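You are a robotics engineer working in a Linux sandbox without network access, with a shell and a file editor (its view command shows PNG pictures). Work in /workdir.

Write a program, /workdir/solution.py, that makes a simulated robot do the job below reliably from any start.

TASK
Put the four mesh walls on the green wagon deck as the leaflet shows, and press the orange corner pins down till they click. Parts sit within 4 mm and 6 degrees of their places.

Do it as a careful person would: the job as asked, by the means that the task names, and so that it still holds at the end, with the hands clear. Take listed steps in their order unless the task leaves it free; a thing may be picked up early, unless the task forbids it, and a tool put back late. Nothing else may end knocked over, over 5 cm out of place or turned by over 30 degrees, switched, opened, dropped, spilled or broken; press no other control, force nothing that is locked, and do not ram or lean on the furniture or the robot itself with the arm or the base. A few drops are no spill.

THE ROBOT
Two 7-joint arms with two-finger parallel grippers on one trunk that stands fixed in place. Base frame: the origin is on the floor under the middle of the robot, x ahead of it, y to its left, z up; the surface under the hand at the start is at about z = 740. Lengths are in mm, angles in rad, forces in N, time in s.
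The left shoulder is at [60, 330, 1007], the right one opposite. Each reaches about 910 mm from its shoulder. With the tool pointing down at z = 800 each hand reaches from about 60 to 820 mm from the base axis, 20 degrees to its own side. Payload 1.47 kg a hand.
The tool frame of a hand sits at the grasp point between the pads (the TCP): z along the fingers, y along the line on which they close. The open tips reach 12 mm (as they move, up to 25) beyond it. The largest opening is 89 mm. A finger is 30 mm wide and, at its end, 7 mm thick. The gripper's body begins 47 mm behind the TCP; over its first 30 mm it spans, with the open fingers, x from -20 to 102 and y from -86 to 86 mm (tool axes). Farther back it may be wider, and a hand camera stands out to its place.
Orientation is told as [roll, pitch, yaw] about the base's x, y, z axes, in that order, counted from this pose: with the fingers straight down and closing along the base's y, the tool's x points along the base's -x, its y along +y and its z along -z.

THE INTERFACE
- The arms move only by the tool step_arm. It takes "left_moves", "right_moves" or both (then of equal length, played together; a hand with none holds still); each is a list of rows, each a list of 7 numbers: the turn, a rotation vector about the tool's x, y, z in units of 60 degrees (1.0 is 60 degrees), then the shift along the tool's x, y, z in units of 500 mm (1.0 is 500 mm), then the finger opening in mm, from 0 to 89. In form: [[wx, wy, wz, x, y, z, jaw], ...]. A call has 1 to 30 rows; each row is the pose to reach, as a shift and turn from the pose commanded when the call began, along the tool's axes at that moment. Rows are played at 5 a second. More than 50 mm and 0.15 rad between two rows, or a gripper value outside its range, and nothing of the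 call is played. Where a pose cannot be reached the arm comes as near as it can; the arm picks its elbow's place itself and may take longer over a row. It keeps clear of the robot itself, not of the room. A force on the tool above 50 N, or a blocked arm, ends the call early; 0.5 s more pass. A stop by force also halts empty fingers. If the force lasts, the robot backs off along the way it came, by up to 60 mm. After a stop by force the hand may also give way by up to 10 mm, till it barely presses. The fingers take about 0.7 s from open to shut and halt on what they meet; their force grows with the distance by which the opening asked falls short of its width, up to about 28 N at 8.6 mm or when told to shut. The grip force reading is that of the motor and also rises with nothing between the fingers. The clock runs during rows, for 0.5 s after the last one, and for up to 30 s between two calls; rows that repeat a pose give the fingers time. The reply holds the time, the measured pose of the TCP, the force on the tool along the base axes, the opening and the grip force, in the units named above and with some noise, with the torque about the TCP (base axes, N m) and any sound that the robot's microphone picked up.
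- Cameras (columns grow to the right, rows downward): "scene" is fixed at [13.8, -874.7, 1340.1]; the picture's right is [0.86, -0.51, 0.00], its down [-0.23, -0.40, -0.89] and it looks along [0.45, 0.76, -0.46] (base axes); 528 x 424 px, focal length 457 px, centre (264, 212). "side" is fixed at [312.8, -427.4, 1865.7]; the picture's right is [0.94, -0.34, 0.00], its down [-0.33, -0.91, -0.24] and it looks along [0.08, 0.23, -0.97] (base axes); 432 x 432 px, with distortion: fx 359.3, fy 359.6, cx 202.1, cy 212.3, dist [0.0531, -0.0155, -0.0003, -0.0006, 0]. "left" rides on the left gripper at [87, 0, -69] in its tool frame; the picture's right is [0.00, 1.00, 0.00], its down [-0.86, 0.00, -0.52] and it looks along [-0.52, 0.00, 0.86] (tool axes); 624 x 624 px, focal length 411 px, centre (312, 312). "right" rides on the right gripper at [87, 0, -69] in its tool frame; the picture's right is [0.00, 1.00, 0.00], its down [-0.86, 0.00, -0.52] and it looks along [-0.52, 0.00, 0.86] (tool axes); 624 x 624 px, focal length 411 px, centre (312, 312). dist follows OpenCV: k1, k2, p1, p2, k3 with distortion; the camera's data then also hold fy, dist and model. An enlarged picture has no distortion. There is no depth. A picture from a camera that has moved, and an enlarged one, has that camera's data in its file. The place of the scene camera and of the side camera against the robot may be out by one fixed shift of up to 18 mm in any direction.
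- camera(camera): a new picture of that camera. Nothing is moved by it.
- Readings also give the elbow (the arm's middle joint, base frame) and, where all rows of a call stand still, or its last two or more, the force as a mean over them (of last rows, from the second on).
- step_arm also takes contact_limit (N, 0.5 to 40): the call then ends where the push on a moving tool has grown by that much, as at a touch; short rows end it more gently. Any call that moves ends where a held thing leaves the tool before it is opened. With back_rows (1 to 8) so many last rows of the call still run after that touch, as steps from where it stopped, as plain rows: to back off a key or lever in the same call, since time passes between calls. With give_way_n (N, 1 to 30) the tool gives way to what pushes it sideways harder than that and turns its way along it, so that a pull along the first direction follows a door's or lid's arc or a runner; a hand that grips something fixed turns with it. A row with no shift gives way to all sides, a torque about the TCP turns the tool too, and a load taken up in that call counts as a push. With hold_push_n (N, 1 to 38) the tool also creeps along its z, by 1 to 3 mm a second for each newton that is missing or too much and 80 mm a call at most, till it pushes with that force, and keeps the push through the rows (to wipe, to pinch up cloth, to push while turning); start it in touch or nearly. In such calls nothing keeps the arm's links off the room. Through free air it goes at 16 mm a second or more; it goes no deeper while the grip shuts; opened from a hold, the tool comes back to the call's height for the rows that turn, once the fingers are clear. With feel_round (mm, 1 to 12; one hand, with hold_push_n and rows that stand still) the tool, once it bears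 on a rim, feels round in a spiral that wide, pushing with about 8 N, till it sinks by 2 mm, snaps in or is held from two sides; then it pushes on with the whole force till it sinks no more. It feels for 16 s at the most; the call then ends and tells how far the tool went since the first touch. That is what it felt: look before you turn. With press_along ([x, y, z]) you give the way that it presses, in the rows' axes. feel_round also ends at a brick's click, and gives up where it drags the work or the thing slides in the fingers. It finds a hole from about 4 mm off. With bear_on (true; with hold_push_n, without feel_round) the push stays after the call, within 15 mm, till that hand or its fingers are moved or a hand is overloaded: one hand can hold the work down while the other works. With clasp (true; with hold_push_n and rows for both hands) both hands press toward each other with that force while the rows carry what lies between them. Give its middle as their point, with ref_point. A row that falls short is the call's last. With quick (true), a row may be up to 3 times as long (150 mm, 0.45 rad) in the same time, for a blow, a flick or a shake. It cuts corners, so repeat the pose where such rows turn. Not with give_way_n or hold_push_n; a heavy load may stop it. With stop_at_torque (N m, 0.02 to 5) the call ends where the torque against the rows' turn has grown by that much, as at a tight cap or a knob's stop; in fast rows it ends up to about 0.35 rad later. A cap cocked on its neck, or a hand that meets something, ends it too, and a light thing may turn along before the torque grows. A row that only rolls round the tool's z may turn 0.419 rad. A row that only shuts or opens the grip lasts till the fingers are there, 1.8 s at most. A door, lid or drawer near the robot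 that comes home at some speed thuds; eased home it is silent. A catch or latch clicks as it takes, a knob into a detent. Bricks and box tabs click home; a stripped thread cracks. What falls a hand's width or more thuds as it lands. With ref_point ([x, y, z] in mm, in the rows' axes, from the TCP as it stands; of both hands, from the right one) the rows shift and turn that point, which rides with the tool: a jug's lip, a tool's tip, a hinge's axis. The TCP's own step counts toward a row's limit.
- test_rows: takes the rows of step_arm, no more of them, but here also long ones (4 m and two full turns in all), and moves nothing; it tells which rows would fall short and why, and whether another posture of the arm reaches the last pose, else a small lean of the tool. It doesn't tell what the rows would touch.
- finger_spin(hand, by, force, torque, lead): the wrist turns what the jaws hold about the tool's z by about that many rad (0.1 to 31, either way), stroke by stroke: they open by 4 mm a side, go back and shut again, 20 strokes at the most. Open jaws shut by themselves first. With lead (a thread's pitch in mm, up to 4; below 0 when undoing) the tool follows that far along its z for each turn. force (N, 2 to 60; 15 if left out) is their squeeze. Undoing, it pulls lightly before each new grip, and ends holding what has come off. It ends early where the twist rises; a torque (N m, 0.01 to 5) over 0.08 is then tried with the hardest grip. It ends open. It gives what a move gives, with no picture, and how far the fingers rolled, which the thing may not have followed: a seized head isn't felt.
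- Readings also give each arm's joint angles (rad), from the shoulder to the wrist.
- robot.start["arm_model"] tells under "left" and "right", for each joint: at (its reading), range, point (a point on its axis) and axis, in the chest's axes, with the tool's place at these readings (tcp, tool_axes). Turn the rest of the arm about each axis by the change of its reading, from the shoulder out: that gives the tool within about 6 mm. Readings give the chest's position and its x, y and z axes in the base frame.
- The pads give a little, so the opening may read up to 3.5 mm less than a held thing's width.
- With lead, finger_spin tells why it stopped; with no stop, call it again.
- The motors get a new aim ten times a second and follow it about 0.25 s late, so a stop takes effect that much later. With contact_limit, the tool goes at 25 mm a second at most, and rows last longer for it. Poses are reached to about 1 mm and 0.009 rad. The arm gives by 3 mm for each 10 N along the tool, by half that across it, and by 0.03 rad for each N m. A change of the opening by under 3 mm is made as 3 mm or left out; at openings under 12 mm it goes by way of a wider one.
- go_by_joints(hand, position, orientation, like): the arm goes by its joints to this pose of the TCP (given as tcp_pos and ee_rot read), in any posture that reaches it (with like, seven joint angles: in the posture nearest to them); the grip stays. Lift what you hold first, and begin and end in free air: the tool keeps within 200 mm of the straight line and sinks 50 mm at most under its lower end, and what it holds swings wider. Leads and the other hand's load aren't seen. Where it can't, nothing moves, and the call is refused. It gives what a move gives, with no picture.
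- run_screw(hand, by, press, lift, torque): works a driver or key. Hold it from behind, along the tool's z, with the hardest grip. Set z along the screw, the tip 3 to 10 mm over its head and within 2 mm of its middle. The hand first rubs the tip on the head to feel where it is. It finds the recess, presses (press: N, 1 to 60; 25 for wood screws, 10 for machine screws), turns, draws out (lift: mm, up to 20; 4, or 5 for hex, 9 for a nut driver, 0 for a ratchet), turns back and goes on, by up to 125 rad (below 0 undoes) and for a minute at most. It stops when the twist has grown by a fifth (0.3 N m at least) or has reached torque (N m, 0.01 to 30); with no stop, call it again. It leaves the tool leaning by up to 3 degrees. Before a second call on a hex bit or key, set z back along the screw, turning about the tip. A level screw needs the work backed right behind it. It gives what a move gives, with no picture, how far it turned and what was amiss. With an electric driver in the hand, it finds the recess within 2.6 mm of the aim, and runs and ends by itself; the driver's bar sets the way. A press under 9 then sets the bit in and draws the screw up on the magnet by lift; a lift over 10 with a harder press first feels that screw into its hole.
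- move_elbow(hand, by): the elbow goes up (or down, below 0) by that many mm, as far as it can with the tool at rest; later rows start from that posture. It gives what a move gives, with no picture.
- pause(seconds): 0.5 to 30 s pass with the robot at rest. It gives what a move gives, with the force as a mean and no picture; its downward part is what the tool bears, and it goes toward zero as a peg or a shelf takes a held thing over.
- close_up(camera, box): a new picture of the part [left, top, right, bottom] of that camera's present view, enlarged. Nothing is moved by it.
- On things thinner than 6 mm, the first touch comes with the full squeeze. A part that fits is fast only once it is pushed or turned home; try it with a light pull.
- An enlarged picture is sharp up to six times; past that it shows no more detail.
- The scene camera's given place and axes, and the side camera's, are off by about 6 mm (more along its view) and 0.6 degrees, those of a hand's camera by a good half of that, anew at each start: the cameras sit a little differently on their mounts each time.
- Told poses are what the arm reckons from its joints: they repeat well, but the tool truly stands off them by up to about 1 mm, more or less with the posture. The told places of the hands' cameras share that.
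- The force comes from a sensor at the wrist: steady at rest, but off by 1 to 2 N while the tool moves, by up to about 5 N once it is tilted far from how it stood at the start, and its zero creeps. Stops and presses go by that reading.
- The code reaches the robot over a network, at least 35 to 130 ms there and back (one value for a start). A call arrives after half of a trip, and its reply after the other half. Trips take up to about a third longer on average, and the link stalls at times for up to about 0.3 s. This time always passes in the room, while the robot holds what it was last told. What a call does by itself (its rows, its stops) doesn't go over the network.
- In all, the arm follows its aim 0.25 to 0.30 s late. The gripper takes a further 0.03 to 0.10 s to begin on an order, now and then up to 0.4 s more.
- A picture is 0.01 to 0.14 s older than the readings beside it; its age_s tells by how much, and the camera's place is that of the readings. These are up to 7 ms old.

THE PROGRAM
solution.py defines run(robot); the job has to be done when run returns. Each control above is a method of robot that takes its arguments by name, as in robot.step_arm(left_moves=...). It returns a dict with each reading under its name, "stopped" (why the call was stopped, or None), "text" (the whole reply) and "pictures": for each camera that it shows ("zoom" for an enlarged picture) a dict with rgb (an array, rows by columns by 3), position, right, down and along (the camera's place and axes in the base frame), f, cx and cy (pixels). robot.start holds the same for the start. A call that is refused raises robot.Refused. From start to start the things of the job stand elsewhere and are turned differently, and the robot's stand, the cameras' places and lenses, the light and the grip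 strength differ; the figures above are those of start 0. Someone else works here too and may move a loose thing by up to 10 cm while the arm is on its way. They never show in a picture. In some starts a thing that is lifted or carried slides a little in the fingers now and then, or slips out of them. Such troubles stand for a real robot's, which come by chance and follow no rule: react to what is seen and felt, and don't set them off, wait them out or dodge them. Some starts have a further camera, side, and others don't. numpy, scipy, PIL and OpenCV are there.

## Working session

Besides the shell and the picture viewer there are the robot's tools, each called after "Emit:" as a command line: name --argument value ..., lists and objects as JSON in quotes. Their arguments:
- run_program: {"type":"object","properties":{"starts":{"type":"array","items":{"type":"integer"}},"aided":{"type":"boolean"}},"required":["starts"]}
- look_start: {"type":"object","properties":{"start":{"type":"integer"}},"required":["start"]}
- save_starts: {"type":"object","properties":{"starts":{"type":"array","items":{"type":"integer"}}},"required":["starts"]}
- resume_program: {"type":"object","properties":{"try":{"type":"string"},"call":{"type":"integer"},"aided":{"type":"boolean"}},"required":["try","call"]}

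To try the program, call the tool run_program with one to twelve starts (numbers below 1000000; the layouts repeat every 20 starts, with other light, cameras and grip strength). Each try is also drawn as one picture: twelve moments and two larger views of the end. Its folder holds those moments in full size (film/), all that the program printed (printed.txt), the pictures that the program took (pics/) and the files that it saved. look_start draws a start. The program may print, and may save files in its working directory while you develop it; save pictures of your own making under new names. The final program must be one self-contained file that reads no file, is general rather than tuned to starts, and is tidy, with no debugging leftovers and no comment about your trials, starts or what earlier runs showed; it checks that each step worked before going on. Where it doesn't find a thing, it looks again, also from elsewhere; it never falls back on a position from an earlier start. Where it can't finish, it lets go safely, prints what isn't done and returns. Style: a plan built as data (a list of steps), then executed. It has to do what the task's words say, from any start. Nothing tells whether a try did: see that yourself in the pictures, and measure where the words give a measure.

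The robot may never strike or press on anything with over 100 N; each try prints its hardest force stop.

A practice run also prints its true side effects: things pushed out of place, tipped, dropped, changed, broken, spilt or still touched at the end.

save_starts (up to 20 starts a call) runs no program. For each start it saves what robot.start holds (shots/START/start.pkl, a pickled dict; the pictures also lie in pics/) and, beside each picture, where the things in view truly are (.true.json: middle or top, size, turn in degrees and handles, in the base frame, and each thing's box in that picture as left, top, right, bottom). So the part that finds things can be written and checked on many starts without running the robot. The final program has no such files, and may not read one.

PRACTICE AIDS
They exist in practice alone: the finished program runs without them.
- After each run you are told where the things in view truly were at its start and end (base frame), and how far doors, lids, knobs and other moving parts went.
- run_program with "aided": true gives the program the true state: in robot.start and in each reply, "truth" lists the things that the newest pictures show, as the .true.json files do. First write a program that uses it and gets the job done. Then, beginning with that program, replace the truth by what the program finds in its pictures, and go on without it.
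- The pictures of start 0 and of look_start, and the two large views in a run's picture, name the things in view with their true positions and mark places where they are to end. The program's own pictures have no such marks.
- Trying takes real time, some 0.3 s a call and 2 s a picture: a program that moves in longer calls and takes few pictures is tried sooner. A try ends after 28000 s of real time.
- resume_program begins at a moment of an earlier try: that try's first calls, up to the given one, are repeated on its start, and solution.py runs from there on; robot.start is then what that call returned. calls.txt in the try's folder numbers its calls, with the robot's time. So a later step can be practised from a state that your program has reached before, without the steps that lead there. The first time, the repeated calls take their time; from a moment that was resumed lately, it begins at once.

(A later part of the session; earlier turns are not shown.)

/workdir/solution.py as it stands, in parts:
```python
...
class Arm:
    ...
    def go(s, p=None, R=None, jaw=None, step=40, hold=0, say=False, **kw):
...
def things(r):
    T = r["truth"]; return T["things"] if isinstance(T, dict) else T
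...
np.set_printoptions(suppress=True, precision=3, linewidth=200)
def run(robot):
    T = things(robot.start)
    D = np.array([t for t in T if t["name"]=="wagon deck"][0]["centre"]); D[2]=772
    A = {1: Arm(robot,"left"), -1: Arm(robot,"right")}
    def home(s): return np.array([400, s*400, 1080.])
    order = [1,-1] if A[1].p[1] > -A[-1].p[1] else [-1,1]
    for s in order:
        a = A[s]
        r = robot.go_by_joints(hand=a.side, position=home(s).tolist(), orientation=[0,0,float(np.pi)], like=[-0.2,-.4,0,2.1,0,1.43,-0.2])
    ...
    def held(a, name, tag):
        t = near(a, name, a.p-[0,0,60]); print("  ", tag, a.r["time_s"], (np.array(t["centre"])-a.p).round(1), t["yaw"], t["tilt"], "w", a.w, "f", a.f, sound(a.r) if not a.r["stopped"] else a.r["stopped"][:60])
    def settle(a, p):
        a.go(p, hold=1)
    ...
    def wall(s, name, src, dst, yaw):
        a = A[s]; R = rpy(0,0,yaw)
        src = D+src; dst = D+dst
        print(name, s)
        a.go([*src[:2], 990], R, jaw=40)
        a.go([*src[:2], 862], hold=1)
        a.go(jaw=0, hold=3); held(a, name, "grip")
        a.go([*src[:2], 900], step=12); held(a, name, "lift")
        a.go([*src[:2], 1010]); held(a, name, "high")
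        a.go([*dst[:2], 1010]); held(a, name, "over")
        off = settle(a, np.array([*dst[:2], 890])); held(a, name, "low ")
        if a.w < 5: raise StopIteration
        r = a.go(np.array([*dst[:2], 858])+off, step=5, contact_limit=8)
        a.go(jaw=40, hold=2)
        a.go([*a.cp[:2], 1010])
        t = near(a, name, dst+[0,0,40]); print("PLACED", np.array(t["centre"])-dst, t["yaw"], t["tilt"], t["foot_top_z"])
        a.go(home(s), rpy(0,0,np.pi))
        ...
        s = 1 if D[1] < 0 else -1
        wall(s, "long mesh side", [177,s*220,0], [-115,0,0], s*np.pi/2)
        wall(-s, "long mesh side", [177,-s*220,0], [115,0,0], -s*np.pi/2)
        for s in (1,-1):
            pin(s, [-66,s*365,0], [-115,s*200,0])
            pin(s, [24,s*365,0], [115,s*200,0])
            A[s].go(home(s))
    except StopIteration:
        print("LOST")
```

Emit:
run_program --starts '[0,1,2,3,5,6]' --aided true

```text
start 0: the program ran to its end; ended at 39 s after 22 calls; force stops 0; side effects: none; picture: runs/007_start0/film.png
truly, at the start (base frame, mm): short mesh end middle [419.0, 185.0, 811.0], turned 0.0 degrees; long mesh side middle [601.0, 120.0, 811.0], turned -90.0 degrees; short mesh end middle [419.0, -385.0, 811.0], turned 0.0 degrees; long mesh side middle [601.0, -320.0, 811.0], turned -90.0 degrees; corner pin middle [358.0, 265.0, 819.0], turned -90.0 degrees; corner pin middle [448.0, 265.0, 819.0], turned -90.0 degrees; corner pin middle [358.0, -465.0, 819.0], turned -90.0 degrees; corner pin middle [448.0, -465.0, 819.0], turned -90.0 degrees; wagon deck middle [424.0, -100.0, 762.0], turned -90.0 degrees; wagon bed kit board middle [453.0, -100.0, 768.0], turned -90.0 degrees
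truly, at the end (base frame, mm): short mesh end middle [424.0, 100.0, 813.0], turned 0.0 degrees; long mesh side middle [601.0, 120.0, 811.0], turned -90.0 degrees; short mesh end middle [419.0, -385.0, 811.0], turned 0.0 degrees; long mesh side middle [601.0, -320.0, 811.0], turned -90.0 degrees; corner pin middle [358.0, 265.0, 819.0], turned -90.0 degrees; corner pin middle [448.0, 265.0, 819.0], turned -90.0 degrees; corner pin middle [358.0, -465.0, 819.0], turned -90.0 degrees; corner pin middle [448.0, -465.0, 819.0], turned -90.0 degrees; wagon deck middle [424.0, -100.0, 762.0], turned -90.0 degrees; wagon bed kit board middle [453.0, -100.0, 768.0], turned -90.0 degrees
short mesh end 1
   grip 12.9 [  0.1   0.1 -49.8] 0.0 0 w 11.6 f [0.  0.1 0. ] []
   lift 14.4 [ -0.3   0.1 -50.2] 0.0 0 w 11.6 f [ 0.  0. -3.] []
   high 15.8 [  0.1  -0.7 -50.8] 0.0 0 w 11.6 f [ 0.   0.1 -2.8] []
   over 17.1 [  0.    0.  -50.1] 0.0 0 w 11.6 f [-0.3  0.3 -3. ] []
   low  19.6 [  0.2   0.  -50.2] 0.0 0 w 11.6 f [-0.1  0.  -2.7] []
PLACED [ 0.  0. 41.] 0.0 0 [755.0, 872.0]
short mesh end -1
   grip 32.2 [  0.1   0.1 -50.7] 0.0 0 w 11.6 f [ 0.  -0.1  0.2] []
   lift 33.6 [ -0.2  -0.1 -51.3] 0.0 0 w 11.6 f [ 0.2  0.1 -2.3] []
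right t 34.9 want [ 419. -385. 1010.] err [ 0.4 -0.3  0.1] rot [-0.    -0.003 -0.002] f [ 0.1 -0.1  0.1] [ 0.01  0.02 -0.01] w 0.0 stopped in row 3 (right hand): the held thing left the tool; the commanded pose is now the measured one
   high 34.9 [  -0.4   -0.7 -198.1] 0.0 1 w 0.0 f [ 0.1 -0.1  0.1] stopped in row 3 (right hand): the held thing left the tool;
   over 36.2 [  -4.9  -85.  -199.2] 0.0 0 w 0.0 f [0.2 0.2 0.2] []
   low  38.7 [ -6.  -85.2 -79.1] 0.0 0 w 0.0 f [ 0.   0.1 -0.2] []
LOST

start 1: the program ran to its end; ended at 232 s after 159 calls; force stops 0; side effects: none; picture: runs/007_start1/film.png
truly, at the start (base frame, mm): short mesh end middle [419.0, 185.0, 811.0], turned 0.0 degrees; long mesh side middle [601.0, 120.0, 811.0], turned -90.0 degrees; short mesh end middle [419.0, -385.0, 811.0], turned 0.0 degrees; long mesh side middle [601.0, -320.0, 811.0], turned -90.0 degrees; corner pin middle [358.0, 265.0, 819.0], turned -90.0 degrees; corner pin middle [448.0, 265.0, 819.0], turned -90.0 degrees; corner pin middle [358.0, -465.0, 819.0], turned -90.0 degrees; corner pin middle [448.0, -465.0, 819.0], turned -90.0 degrees; wagon deck middle [424.0, -100.0, 762.0], turned -90.0 degrees; wagon bed kit board middle [453.0, -100.0, 768.0], turned -90.0 degrees
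truly, at the end (base frame, mm): short mesh end middle [425.0, 100.0, 813.0], turned 0.0 degrees; long mesh side middle [309.0, -100.0, 813.0], turned -90.0 degrees; short mesh end middle [425.0, -300.0, 813.0], turned 0.0 degrees; long mesh side middle [539.0, -100.0, 813.0], turned -90.0 degrees; corner pin middle [309.0, 100.0, 834.0], turned -91.0 degrees; corner pin middle [539.0, 100.0, 827.0], turned -78.0 degrees; corner pin middle [309.0, -300.0, 827.0], turned -79.0 degrees; corner pin middle [539.0, -300.0, 827.0], turned -90.0 degrees; wagon deck middle [424.0, -100.0, 762.0], turned -90.0 degrees
h 75.9 [ -0.8   0.4 -48.8] -90.0 0 w 11.7 f [ 0.2  0.  -4.6] []
   over 77.7 [ -0.7   0.8 -49.5] -90.0 0 w 11.7 f [ 0.5 -0.7 -4.1] []
   low  80.2 [ -0.6   0.3 -49. ] -90.0 0 w 11.7 f [-0.1  0.  -4. ] []
PLACED [ 0.  0. 41.] -90.0 0 [755.0, 872.0]
corner pin 1
   grip 94.3 [ -0.2   0.6 -72.9] -90.0 0 w 19.9 f [0.  0.1 0.1] []
   lift 95.9 [ -0.3  -0.1 -73.6] -90.0 0 w 19.9 f [ 0.4 -0.2 -0.5] []
   high 97.1 [ -0.5   0.5 -72.7] -90.0 0 w 19.9 f [ 0.5 -0.1 -0.3] []
   over 98.8 [ -0.1   0.6 -73.1] -90.0 0 w 19.9 f [ 0.2 -0.2 -0.4] []
   low  100.8 [ -0.2   0.1 -73.4] -90.0 0 w 19.9 f [ 0.2 -0.1 -0.1] []
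   in   103.4 [ -0.8   0.1 -73.4] -90.0 0 w 19.9 f [ 0.3 -0.1 -0.1] []
   [7, 7, 15, 22, 14, 13, 13, 13, 13, 13, 19, 28, 41] [] [308.6  99.8 924.6]
PLACED [ 0.  0. 62.] -91.0 1 [767.0, 901.0]
corner pin 1
   grip 128.5 [  1.3  -0.8 -72. ] -90.0 0 w 19.9 f [ 0.  -0.1  0.1] []
   lift 130.2 [  1.7  -0.5 -72.6] -90.0 0 w 19.9 f [ 0.2  0.1 -0.3] []
   high 131.4 [  1.2  -0.8 -72.6] -90.0 0 w 19.9 f [ 0.6  0.3 -0.8] []
   over 133.8 [  1.   -0.1 -72.2] -84.0 0 w 19.9 f [ 0.3  0.  -0.2] []
   low  136.6 [  1.3  -0.1 -72.6] -82.0 0 w 19.5 f [ 0.1  0.1 -0.3] []
   in   139.2 [  1.7  -0.4 -72.1] -82.0 0 w 19.5 f [ 0.   0.1 -0.4] []
   [2, 6, 13, 13, 13, 13, 13, 13, 13, 13, 13, 13, 20] ['heard: snap'] [539.  100.  917.4]
PLACED [ 0.  0. 55.] -78.0 1 [760.0, 894.0]
corner pin -1
   grip 166.0 [  0.   -0.5 -71.5] -90.0 0 w 19.9 f [0.2 0.  0.5] []
   lift 167.6 [  0.5  -0.3 -71.9] -90.0 0 w 19.9 f [ 0.2 -0.1 -0.2] []
   high 168.8 [  0.3  -0.1 -72. ] -90.0 0 w 19.9 f [ 0.2 -0.2 -0.2] []
   over 170.6 [  0.2  -0.1 -71.7] -90.0 0 w 19.9 f [ 0.2  0.  -0.2] []
   low  172.6 [  0.   -0.1 -72.1] -90.0 0 w 19.9 f [0. 0. 0.] []
   in   175.2 [ -0.1   0.3 -71.9] -84.0 0 w 19.9 f [ 0.   0.  -0.1] []
   [2, 8, 8, 9, 8, 8, 9, 8, 8, 9, 9, 15] ['heard: snap'] [ 309.3 -300.1  918.2]
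PLACED [ 0.  0. 55.] -79.0 0 [760.0, 894.0]
corner pin -1
   grip 199.6 [  0.8   0.2 -72.5] -90.0 0 w 19.9 f [ 0.1 -0.1  0.3] []
   lift 201.4 [  0.8   0.4 -73. ] -90.0 0 w 19.9 f [ 0.1 -0.1 -0.1] []
   high 202.6 [  1.3  -0.2 -73.4] -90.0 0 w 19.9 f [ 0.2 -0.1 -0.3] []
   over 205.0 [  0.8  -0.3 -73.5] -90.0 0 w 19.9 f [ 0.2  0.  -0.2] []
   low  207.9 [  1.4  -0.5 -72.7] -90.0 0 w 19.9 f [0.2 0.  0. ] []
   in   210.6 [  1.2  -0.8 -72.4] -90.0 0 w 19.9 f [0.2 0.1 0. ] []
   [6, 7, 13, 20, 16, 15, 16, 16, 16, 16, 16, 16, 18] ['heard: snap'] [ 538.9 -300.2  917.6]
PLACED [ 0.  0. 55.] -90.0 0 [760.0, 894.0]

start 2: the program ran to its end; ended at 227 s after 159 calls; force stops 0; side effects: none; picture: runs/007_start2/film.png
truly, at the start (base frame, mm): short mesh end middle [369.0, 285.0, 811.0], turned 0.0 degrees; long mesh side middle [551.0, 220.0, 811.0], turned -90.0 degrees; short mesh end middle [369.0, -285.0, 811.0], turned 0.0 degrees; long mesh side middle [551.0, -220.0, 811.0], turned -90.0 degrees; corner pin middle [308.0, 365.0, 819.0], turned -90.0 degrees; corner pin middle [398.0, 365.0, 819.0], turned -90.0 degrees; corner pin middle [308.0, -365.0, 819.0], turned -90.0 degrees; corner pin middle [398.0, -365.0, 819.0], turned -90.0 degrees; wagon deck middle [374.0, 0.0, 762.0], turned -90.0 degrees; wagon bed kit board middle [403.0, 0.0, 768.0], turned -90.0 degrees
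truly, at the end (base frame, mm): short mesh end middle [374.0, 200.0, 813.0], turned 0.0 degrees; long mesh side middle [489.0, 0.0, 814.0], turned -90.0 degrees; short mesh end middle [374.0, -199.0, 813.0], turned 0.0 degrees; long mesh side middle [259.0, 1.0, 813.0], turned -90.0 degrees; corner pin middle [259.0, 200.0, 827.0], turned -90.0 degrees; corner pin middle [489.0, 200.0, 827.0], turned -90.0 degrees; corner pin middle [259.0, -200.0, 827.0], turned -90.0 degrees; corner pin middle [489.0, -200.0, 827.0], turned -90.0 degrees
 11.7 f [-0.3  0.1 -4.5] []
   over 78.1 [  0.4   0.  -51.4] -90.0 0 w 11.7 f [ 0.2  0.  -4.4] []
   low  80.5 [ -0.2   0.4 -51.2] -90.0 0 w 11.7 f [-0.7  0.1 -3.8] []
PLACED [ 0.  1. 41.] -90.0 0 [755.0, 872.0]
corner pin 1
   grip 93.2 [  0.7   0.1 -73.1] -90.0 0 w 19.9 f [-0.4  0.   0. ] []
   lift 94.8 [  0.   -0.2 -73.1] -90.0 0 w 19.9 f [-0.4  0.4 -0.5] []
   high 95.9 [  0.3  -0.6 -73.1] -90.0 0 w 19.9 f [-0.3  0.  -0.5] []
   over 97.5 [  0.3   0.2 -73. ] -90.0 0 w 19.9 f [ 0.1  0.2 -0.5] []
   low  99.4 [  0.3   0.2 -73.2] -90.0 0 w 19.9 f [-0.6 -0.2 -0.4] []
   in   102.0 [  0.2  -0.1 -73.6] -90.0 1 w 19.9 f [-0.8  0.3 -0.1] []
   [6, 8, 15, 14, 13, 14, 14, 13, 14, 14, 13, 14] ['heard: snap'] [259.6 200.4 918.8]
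PLACED [ 0.  0. 55.] -90.0 1 [760.0, 894.0]
corner pin 1
   grip 126.1 [  0.5  -0.1 -73. ] -90.0 0 w 19.9 f [-0.3  0.2 -0.2] []
   lift 127.7 [  0.7  -0.7 -73.3] -90.0 0 w 19.9 f [-0.5  0.3 -0.5] []
   high 128.8 [  0.6   0.1 -73.5] -90.0 0 w 19.9 f [-0.2  0.6 -1. ] []
   over 131.1 [  0.5   0.1 -73.1] -90.0 0 w 19.9 f [-0.5  0.1 -0.2] []
   low  133.8 [  0.5  -0.1 -73.6] -90.0 0 w 19.9 f [-0.5  0.1 -0.3] []
   in   136.3 [ -0.1   0.  -73.8] -90.0 0 w 19.9 f [-0.5  0.5 -0.2] []
   [7, 6, 13, 19, 13, 13, 13, 13, 14, 13, 14, 14, 19] ['heard: snap'] [490.  199.2 918.5]
PLACED [ 0.  0. 55.] -90.0 1 [760.0, 894.0]
corner pin -1
   grip 161.9 [  1.    1.  -72.9] -90.0 1 w 19.9 f [0.5 0.  0.1] []
   lift 163.5 [  1.2   0.6 -73. ] -90.0 1 w 19.9 f [ 0.3  0.  -0.4] []
   high 164.7 [  1.2   0.4 -73.1] -90.0 1 w 19.9 f [ 0.6 -0.3 -0.2] []
   over 167.0 [  0.5   0.  -72.6] -90.0 1 w 19.9 f [ 0.3 -0.3 -0.4] []
   low  169.6 [  0.7   0.  -72.8] -90.0 1 w 19.9 f [ 0.5 -0.4 -0.1] []
   in   172.2 [  0.9   0.2 -72.7] -90.0 0 w 19.9 f [ 0.7 -0.2 -0.4] []
   [7, 7, 16, 24, 15, 14, 15, 14, 15, 14, 16, 23, 22] ['heard: snap'] [ 260.8 -200.2  918.8]
PLACED [ 0.  0. 55.] -90.0 0 [760.0, 894.0]
corner pin -1
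   grip 196.0 [  0.    0.5 -73.2] -90.0 0 w 19.9 f [ 0.6 -0.4  0.2] []
   lift 197.6 [  0.4  -0.1 -73.3] -90.0 0 w 19.9 f [ 0.8 -0.1 -0.8] []
   high 198.7 [  0.6   0.6 -73.3] -90.0 0 w 19.9 f [ 0.9 -0.1 -1.2] []
   over 201.0 [  0.   -0.1 -73.2] -90.0 0 w 19.9 f [ 0.5 -0.7 -0.3] []
   low  203.7 [  0.3  -0.2 -73.8] -90.0 0 w 19.9 f [ 0.4 -0.1 -0.4] []
   in   206.2 [ -0.1   0.2 -73.9] -90.0 0 w 19.9 f [ 0.   0.  -0.4] []
   [6, 6, 13, 20, 14, 15, 14, 15, 15, 15, 15, 15, 18] ['heard: snap'] [ 489.6 -199.5  917.9]
PLACED [ 0.  0. 55.] -90.0 1 [760.0, 894.0]

start 3: the program ran to its end; ended at 227 s after 156 calls; force stops 0; side effects: none; picture: runs/007_start3/film.png
truly, at the start (base frame, mm): short mesh end middle [369.0, 235.0, 811.0], turned 0.0 degrees; long mesh side middle [551.0, 170.0, 811.0], turned -90.0 degrees; short mesh end middle [369.0, -335.0, 811.0], turned 0.0 degrees; long mesh side middle [551.0, -270.0, 811.0], turned -90.0 degrees; corner pin middle [308.0, 315.0, 819.0], turned -90.0 degrees; corner pin middle [398.0, 315.0, 819.0], turned -90.0 degrees; corner pin middle [308.0, -415.0, 819.0], turned -90.0 degrees; corner pin middle [398.0, -415.0, 819.0], turned -90.0 degrees; wagon deck middle [374.0, -50.0, 762.0], turned -90.0 degrees; wagon bed kit board middle [403.0, -50.0, 768.0], turned -90.0 degrees
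truly, at the end (base frame, mm): short mesh end middle [374.0, 150.0, 813.0], turned 0.0 degrees; long mesh side middle [259.0, -50.0, 813.0], turned -90.0 degrees; short mesh end middle [375.0, -250.0, 813.0], turned 0.0 degrees; long mesh side middle [489.0, -50.0, 814.0], turned -90.0 degrees; corner pin middle [259.0, 150.0, 828.0], turned -91.0 degrees; corner pin middle [489.0, 150.0, 827.0], turned -90.0 degrees; corner pin middle [259.0, -250.0, 827.0], turned -90.0 degrees; corner pin middle [489.0, -250.0, 827.0], turned -91.0 degrees
 [ -0.2  -0.3 -51.6] -90.0 0 w 11.5 f [ 0.3 -0.3 -3.6] []
   over 77.3 [  0.5   0.1 -51.2] -90.0 0 w 11.5 f [ 0.1 -0.3 -4.3] []
   low  79.7 [  0.2   0.3 -50.8] -90.0 0 w 11.5 f [ 0.6 -0.2 -4.1] []
PLACED [ 0.  0. 41.] -90.0 0 [755.0, 872.0]
corner pin 1
   grip 92.8 [ -0.1   0.8 -71.4] -90.0 0 w 19.9 f [ 0.3 -0.6  0.2] []
   lift 94.4 [ -0.4   0.3 -71.4] -90.0 0 w 19.9 f [ 0.  -0.1  0.2] []
   high 95.6 [ -0.6   0.  -71.3] -90.0 0 w 19.9 f [ 0.2 -0.3  0. ] []
   over 97.2 [ -0.1   0.7 -71.9] -90.0 0 w 19.9 f [ 0.6  0.1 -0.2] []
   low  99.3 [ -0.3   0.7 -71.9] -90.0 0 w 19.9 f [-0.1  0.2  0.3] []
   in   101.9 [ -0.3   0.  -72. ] -90.0 0 w 19.9 f [ 0.1 -0.5  0. ] []
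   [3, 8, 8, 8, 7, 8, 8, 8, 8, 8, 7] ['heard: snap'] [258.7 149.6 919.2]
PLACED [ 0.  0. 56.] -91.0 0 [761.0, 895.0]
corner pin 1
   grip 126.4 [  0.1  -0.1 -71.8] -90.0 0 w 19.9 f [-0.3 -0.5  0.8] []
   lift 128.0 [  0.7  -0.3 -72.4] -90.0 0 w 19.9 f [-0.2  0.   0. ] []
   high 129.2 [  0.4   0.4 -72.3] -90.0 0 w 19.9 f [ 0.6 -0.4 -0.4] []
   over 131.0 [  0.3   0.2 -71.6] -90.0 0 w 19.9 f [-0.1 -0.6 -0.1] []
   low  133.0 [  0.2   0.3 -72.4] -90.0 0 w 19.9 f [ 0.1 -0.2  0.4] []
   in   135.6 [  0.1  -0.4 -72. ] -90.0 0 w 19.9 f [0.1 0.3 0.1] []
   [0, 7, 10, 10, 10, 10, 10, 10, 10, 10, 14, 14] ['heard: snap'] [488.  149.6 917.9]
PLACED [ 0.  0. 55.] -90.0 0 [760.0, 894.0]
corner pin -1
   grip 161.8 [  0.5   0.1 -72.3] -90.0 0 w 19.9 f [ 0.  -0.4  0.1] []
   lift 163.4 [  0.5   0.  -72.5] -90.0 0 w 19.9 f [ 0.2 -0.2 -0.3] []
   high 164.6 [  0.4   0.  -72.5] -90.0 0 w 19.9 f [ 0.4 -0.3 -0.1] []
   over 166.2 [  0.3  -0.9 -72.7] -90.0 0 w 19.9 f [ 0.1 -0.5 -0.2] []
   low  168.2 [  0.9  -0.8 -72.8] -90.0 0 w 19.9 f [-0.1 -0.2 -0.2] []
   in   170.8 [  0.9   0.1 -72.4] -90.0 0 w 19.9 f [ 0.  -0.2  0.3] []
   [4, 7, 16, 15, 15, 15, 15, 15, 15, 15, 15, 15, 25] ['heard: snap'] [ 259.2 -250.2  917.7]
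PLACED [ 0.  0. 55.] -90.0 0 [760.0, 894.0]
corner pin -1
   grip 195.7 [ -0.1   0.9 -72.8] -90.0 0 w 19.9 f [ 0.  -0.3  0.4] []
   lift 197.3 [  0.1   0.1 -73. ] -90.0 0 w 19.9 f [ 0.1 -0.6 -0.3] []
   high 198.5 [  0.    0.2 -73.3] -90.0 0 w 19.9 f [ 0.3 -0.5 -0.2] []
   over 200.9 [  0.2   0.  -72.8] -90.0 0 w 19.9 f [ 0.2 -0.1 -0.2] []
   low  203.7 [  0.2  -0.1 -72.7] -90.0 0 w 19.9 f [ 0.1 -0.3  0. ] []
   in   206.3 [  0.1   1.  -72.6] -90.0 0 w 19.9 f [ 0.2 -0.2 -0.2] []
   [2, 7, 8, 8, 8, 8, 8, 8, 8, 8, 8, 12] ['heard: snap'] [ 489.1 -250.2  917.9]
PLACED [ 0.  0. 55.] -91.0 0 [760.0, 894.0]

start 5: the program ran to its end; ended at 228 s after 159 calls; force stops 0; side effects: none; picture: runs/007_start5/film.png
truly, at the start (base frame, mm): short mesh end middle [419.0, 385.0, 811.0], turned 0.0 degrees; long mesh side middle [601.0, 320.0, 811.0], turned -90.0 degrees; short mesh end middle [419.0, -185.0, 811.0], turned 0.0 degrees; long mesh side middle [601.0, -120.0, 811.0], turned -90.0 degrees; corner pin middle [358.0, 465.0, 819.0], turned -90.0 degrees; corner pin middle [448.0, 465.0, 819.0], turned -90.0 degrees; corner pin middle [358.0, -265.0, 819.0], turned -90.0 degrees; corner pin middle [448.0, -265.0, 819.0], turned -90.0 degrees; wagon deck middle [424.0, 100.0, 762.0], turned -90.0 degrees; wagon bed kit board middle [453.0, 100.0, 768.0], turned -90.0 degrees
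truly, at the end (base frame, mm): short mesh end middle [424.0, 301.0, 813.0], turned 0.0 degrees; long mesh side middle [539.0, 100.0, 813.0], turned -90.0 degrees; short mesh end middle [425.0, -100.0, 813.0], turned 0.0 degrees; long mesh side middle [309.0, 101.0, 813.0], turned -90.0 degrees; corner pin middle [309.0, 300.0, 827.0], turned -91.0 degrees; corner pin middle [539.0, 300.0, 827.0], turned -90.0 degrees; corner pin middle [309.0, -100.0, 827.0], turned -89.0 degrees; corner pin middle [539.0, -100.0, 827.0], turned -90.0 degrees; wagon deck middle [424.0, 100.0, 762.0], turned -90.0 degrees
0.4] -90.0 0 w 11.7 f [ 0.1  0.3 -3.8] []
   over 76.8 [  1.    0.6 -50.8] -90.0 0 w 11.7 f [ 0.3  0.3 -3.9] []
   low  79.2 [  0.6   0.3 -50.5] -90.0 0 w 11.7 f [ 0.1  0.1 -4.1] []
PLACED [ 0.  0. 41.] -90.0 0 [755.0, 872.0]
corner pin 1
   grip 92.0 [  1.5   0.3 -71.9] -90.0 0 w 19.9 f [-0.3  0.   0.2] []
   lift 93.6 [  1.1   0.3 -72. ] -90.0 0 w 19.9 f [-0.2  0.1 -0.3] []
   high 94.8 [  1.1   0.3 -72.3] -90.0 0 w 19.9 f [-0.1  0.2 -0.3] []
   over 96.5 [  0.8   0.4 -72.6] -90.0 1 w 19.9 f [ 0.   0.3 -0.1] []
   low  98.5 [  0.7   0.5 -72.5] -90.0 1 w 19.9 f [-0.1  0.  -0.2] []
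   in   101.1 [  0.8   0.9 -71.9] -90.0 1 w 19.9 f [-0.2  0.2 -0.2] []
   [2, 8, 9, 9, 9, 9, 9, 9, 9, 9, 11, 15] ['heard: snap'] [308.3 299.5 917.7]
PLACED [ 0.  0. 55.] -91.0 1 [760.0, 894.0]
corner pin 1
   grip 124.7 [  1.    0.1 -71.6] -90.0 0 w 19.9 f [0.2 0.1 0.6] []
   lift 126.3 [  1.    0.  -72.4] -90.0 0 w 19.9 f [-0.2  0.2 -0.1] []
   high 127.7 [  1.2   0.5 -72.3] -90.0 0 w 19.9 f [-0.2  0.  -0.3] []
   over 129.4 [  0.6  -0.2 -72.4] -90.0 0 w 19.9 f [-0.3  0.2 -0.3] []
   low  131.4 [  1.3  -0.2 -72. ] -90.0 0 w 19.9 f [-0.2  0.2 -0.1] []
   in   134.0 [  0.9  -0.1 -72.1] -90.0 0 w 19.9 f [-0.2  0.2 -0.1] []
   [4, 6, 12, 13, 13, 14, 13, 13, 13, 13, 13, 14, 18] ['heard: snap'] [539.6 299.8 917.5]
PLACED [ 0.  0. 55.] -90.0 0 [760.0, 894.0]
corner pin -1
   grip 160.2 [  1.1  -0.2 -72.2] -90.0 0 w 19.9 f [0.  0.  0.2] []
   lift 161.8 [  0.5   0.  -72.6] -90.0 0 w 19.9 f [ 0.1  0.1 -0.5] []
   high 163.0 [  0.5   0.3 -72. ] -90.0 0 w 19.9 f [-0.1  0.1  0. ] []
   over 164.6 [  1.8   0.3 -72.4] -90.0 0 w 19.9 f [ 0.1 -0.1 -0.2] []
   low  166.6 [  0.8  -0.7 -72.9] -90.0 0 w 19.9 f [-0.2  0.  -0.2] []
   in   169.2 [  1.4  -0.3 -73. ] -90.0 1 w 19.9 f [-0.2  0.1 -0.2] []
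   [7, 7, 15, 16, 15, 15, 16, 16, 16, 15, 15, 18, 24] ['heard: snap'] [ 308.6 -100.1  917.8]
PLACED [ 0.  0. 55.] -89.0 0 [760.0, 894.0]
corner pin -1
   grip 195.2 [  0.3   0.7 -72.6] -90.0 1 w 19.9 f [ 0.2 -0.1  0. ] []
   lift 196.8 [  0.7   0.4 -72.4] -90.0 1 w 19.9 f [ 0.2 -0.1 -0.5] []
   high 197.9 [  0.8   0.2 -73. ] -90.0 1 w 19.9 f [ 0.1 -0.1 -0.5] []
   over 200.4 [  0.8  -0.4 -72.3] -90.0 1 w 19.9 f [-0.2 -0.1 -0.2] []
   low  203.2 [  1.3   0.2 -73.3] -90.0 1 w 19.9 f [-0.2 -0.2 -0.2] []
   in   205.8 [  0.1  -0.6 -73.2] -90.0 1 w 19.9 f [ 0.1 -0.3 -0.2] []
   [5, 6, 13, 19, 16, 15, 16, 16, 15, 15, 15, 17, 17] ['heard: snap'] [538.1 -99.7 917.7]
PLACED [ 0.  0. 55.] -90.0 1 [760.0, 894.0]

start 6: the program ran to its end; ended at 242 s after 156 calls; force stops 0; side effects: none; picture: runs/007_start6/film.png
truly, at the start (base frame, mm): short mesh end middle [369.0, 385.0, 811.0], turned 0.0 degrees; long mesh side middle [551.0, 320.0, 811.0], turned -90.0 degrees; short mesh end middle [369.0, -185.0, 811.0], turned 0.0 degrees; long mesh side middle [551.0, -120.0, 811.0], turned -90.0 degrees; corner pin middle [308.0, 465.0, 819.0], turned -90.0 degrees; corner pin middle [398.0, 465.0, 819.0], turned -90.0 degrees; corner pin middle [308.0, -265.0, 819.0], turned -90.0 degrees; corner pin middle [398.0, -265.0, 819.0], turned -90.0 degrees; wagon deck middle [374.0, 100.0, 762.0], turned -90.0 degrees; wagon bed kit board middle [403.0, 100.0, 768.0], turned -90.0 degrees
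truly, at the end (base frame, mm): short mesh end middle [374.0, 300.0, 813.0], turned 0.0 degrees; long mesh side middle [489.0, 100.0, 813.0], turned -90.0 degrees; short mesh end middle [374.0, -100.0, 813.0], turned 0.0 degrees; long mesh side middle [259.0, 101.0, 813.0], turned -90.0 degrees; corner pin middle [259.0, 300.0, 827.0], turned -90.0 degrees; corner pin middle [489.0, 300.0, 828.0], turned -103.0 degrees; corner pin middle [259.0, -100.0, 828.0], turned -90.0 degrees; corner pin middle [489.0, -100.0, 827.0], turned -90.0 degrees; wagon deck middle [374.0, 100.0, 762.0], turned -90.0 degrees; wagon bed kit board middle [403.0, 100.0, 768.0], turned -90.0 degrees
7] -90.0 0 w 11.7 f [ 0.5 -0.4 -4.2] []
   over 82.0 [  0.4  -1.5 -50.7] -90.0 0 w 11.7 f [ 0.5 -0.2 -4.1] []
   low  84.6 [  0.8  -1.5 -50.7] -90.0 0 w 11.7 f [ 0.2 -0.2 -4.2] []
PLACED [ 0.  0. 41.] -90.0 0 [755.0, 872.0]
corner pin 1
   grip 98.1 [  0.5   1.2 -72.3] -90.0 0 w 19.9 f [ 0.2 -0.4  0.2] []
   lift 99.8 [  0.2   1.2 -72. ] -90.0 0 w 19.9 f [ 0.2 -0.5 -0.6] []
   high 101.1 [  0.1   1.3 -72.6] -90.0 0 w 19.9 f [ 0.2 -0.7 -0.1] []
   over 103.6 [  0.    0.5 -71.9] -90.0 0 w 19.9 f [ 0.2 -0.3 -0.3] []
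   low  106.5 [ -0.1   0.8 -72.6] -90.0 0 w 19.9 f [ 0.4 -0.1 -0.7] []
   in   109.2 [  0.1   0.6 -72.3] -90.0 0 w 19.9 f [ 0.5 -0.3 -0.1] []
   [2, 7, 14, 9, 9, 9, 9, 9, 9, 9, 10, 13] ['heard: snap'] [259.6 299.7 917.2]
PLACED [ 0.  0. 55.] -90.0 1 [760.0, 894.0]
corner pin 1
   grip 134.8 [  0.7   0.8 -72.2] -90.0 0 w 19.9 f [0.3 0.  0.1] []
   lift 136.5 [  0.2   0.4 -76.9] -90.0 1 w 19.9 f [ 0.5 -0.1 -0.2] []
   high 137.8 [  0.4  -0.3 -76.9] -90.0 1 w 19.9 f [ 0.5  0.  -0.6] []
   over 139.5 [  0.7   0.4 -76.2] -103.0 0 w 19.5 f [ 0.1 -0.4  0. ] []
   low  141.7 [  0.8   0.3 -76. ] -103.0 0 w 19.5 f [ 0.1 -0.1 -0.2] []
   in   144.3 [  0.7   0.3 -76.9] -103.0 0 w 19.5 f [ 0.3  0.1 -0.1] []
   [2, 7, 14, 13, 13, 13, 14, 13, 12, 13, 16, 16] ['heard: snap'] [487.7 299.9 918.6]
PLACED [ 0.  0. 56.] -103.0 1 [761.0, 895.0]
corner pin -1
   grip 171.2 [  0.8   0.  -72.6] -90.0 0 w 19.9 f [ 0.  -0.5  0.4] []
   lift 172.9 [  0.8   0.  -72.8] -90.0 0 w 19.9 f [-0.1 -0.3  0. ] []
   high 174.2 [  1.5   0.7 -73.2] -90.0 0 w 19.9 f [-0.4 -0.1  0.4] []
   over 175.9 [  1.5   0.  -72.7] -90.0 0 w 19.9 f [-0.2 -0.3 -0.2] []
   low  178.1 [  1.1   0.3 -72.7] -90.0 0 w 19.9 f [ 0.  -0.4  0. ] []
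   in   180.8 [  1.4  -0.1 -73.2] -90.0 0 w 19.9 f [-0.2 -0.5  0. ] []
   [8, 6, 16, 24, 15, 14, 14, 14, 15, 15, 16, 17] ['heard: snap'] [ 259.  -101.2  919.4]
PLACED [ 0.  0. 56.] -90.0 1 [761.0, 895.0]
corner pin -1
   grip 207.7 [ -0.4   0.7 -72.4] -90.0 0 w 19.9 f [ 0.1 -0.5  0.5] []
   lift 209.4 [ -0.5   0.8 -72.2] -90.0 1 w 19.9 f [ 0.  -0.6  0.1] []
   high 210.6 [  0.1   0.6 -72.4] -90.0 1 w 19.9 f [ 0.2 -0.4  0.1] []
   over 213.1 [ -0.3  -0.2 -73.1] -90.0 1 w 19.9 f [-0.1 -0.5  0.1] []
   low  215.3 [ -0.3   0.2 -72.3] -90.0 0 w 19.9 f [ 0.  -0.4  0.1] []
   in   218.0 [  0.2   0.  -72.1] -90.0 0 w 19.9 f [ 0.1 -0.4  0.2] []
   [3, 7, 14, 11, 12, 11, 11, 11, 11, 12, 12, 12] ['heard: snap'] [ 489.  -100.2  918.2]
PLACED [ 0.  0. 55.] -90.0 1 [760.0, 894.0]
```

```bash
cd /workdir
cp solution.py aided1.py
cat > slips.py <<'EOF'
import sys,re,os,numpy as np
for d in sys.argv[1:]:
    f = d+'/log.txt' if os.path.exists(d+'/log.txt') else d+'/printed.txt'
    prev=None; out=[]
    for l in open(f):
        m=re.match(r'\s+(grip|lift|high|over|low|in)\s+([\d.]+) \[(.*?)\] (\S+) (\S+) w (\S+)',l)
        if m:
            v=np.array([float(x) for x in m[3].split()]+[float(m[4]),float(m[5])])
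            if m[1]!='grip' and (np.abs(v-prev)[:3].max()>1.6 or abs(v-prev)[3:].max()>1): out.append(f'   {name} {m[1]} t={m[2]} d={(v-prev).round(1)} w={m[6]}')
            prev=v
        elif l.startswith(('short','long','corner')): name=l.strip()
        elif l.startswith('PLACED') and not re.search(r'\[755.0, 872.0\]|\[76[01].0, 89[45].0\]',l): out.append('   BAD '+name+' '+l.strip()+' '+last.strip()[:110])
        elif l.startswith('LOST'): out.append('   '+l.strip())
        last=l
    print(d); print('\n'.join(out))
EOF
python3 slips.py runs/007_*
python3 - <<'EOF'
s=open('/workdir/aided1.py').read()
s=s.replace('def run(robot):','''_LOG=open("log.txt","w")
_print=print
def print(*a): _print(*a, file=_LOG, flush=True)
def run(robot):''')
s=s.replace('''        print("LOST")''','''        print("LOST", [(t["name"],t["centre"],t["yaw"],t["tilt"]) for t in things(robot.pause(seconds=1)) if t["tilt"]>1]); robot.camera(camera="scene")''')
s=s.replace('''a.go([*src[:2], 900], step=12); held(a, name, "lift")
        a.go([*src[:2], 1010]); held(a, name, "high")''','''a.go([*src[:2], 900], step=12); held(a, name, "lift")
        a.go([*src[:2], 1010]); held(a, name, "high")''')
s=s.replace('''if not a.r["stopped"] else a.r["stopped"][:60])''','''if not a.r["stopped"] else a.r["stopped"][:60])
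        if a.w < 5: raise StopIteration''')
open('/workdir/solution.py','w').write(s)
EOF
```

```text
runs/007_start0
   short mesh end -1 high t=34.9 d=[  -0.2   -0.6 -146.8    0.     1. ] w=0.0
   short mesh end -1 over t=36.2 d=[ -4.5 -84.3  -1.1   0.   -1. ] w=0.0
   short mesh end -1 low t=38.7 d=[ -1.1  -0.2 120.1   0.    0. ] w=0.0
   LOST
runs/007_start1
   BAD corner pin 1 PLACED [ 0.  0. 62.] -91.0 1 [767.0, 901.0] [7, 7, 15, 22, 14, 13, 13, 13, 13, 13, 19, 28, 41] [] [308.6  99.8 924.6]
   corner pin 1 over t=133.8 d=[-0.2  0.7  0.4  6.   0. ] w=19.9
   corner pin 1 low t=136.6 d=[ 0.3  0.  -0.4  2.   0. ] w=19.5
   corner pin -1 in t=175.2 d=[-0.1  0.4  0.2  6.   0. ] w=19.9
runs/007_start2

runs/007_start3
   short mesh end 1 high t=14.7 d=[-0.7  0.7 -6.4  0.   1. ] w=11.5
runs/007_start5

runs/007_start6
   short mesh end -1 over t=34.9 d=[-0.3 -0.4 -7.1  0.   0. ] w=11.7
   corner pin 1 lift t=136.5 d=[-0.5 -0.4 -4.7  0.   1. ] w=19.9
   corner pin 1 over t=139.5 d=[  0.3   0.7   0.7 -13.   -1. ] w=19.5
```

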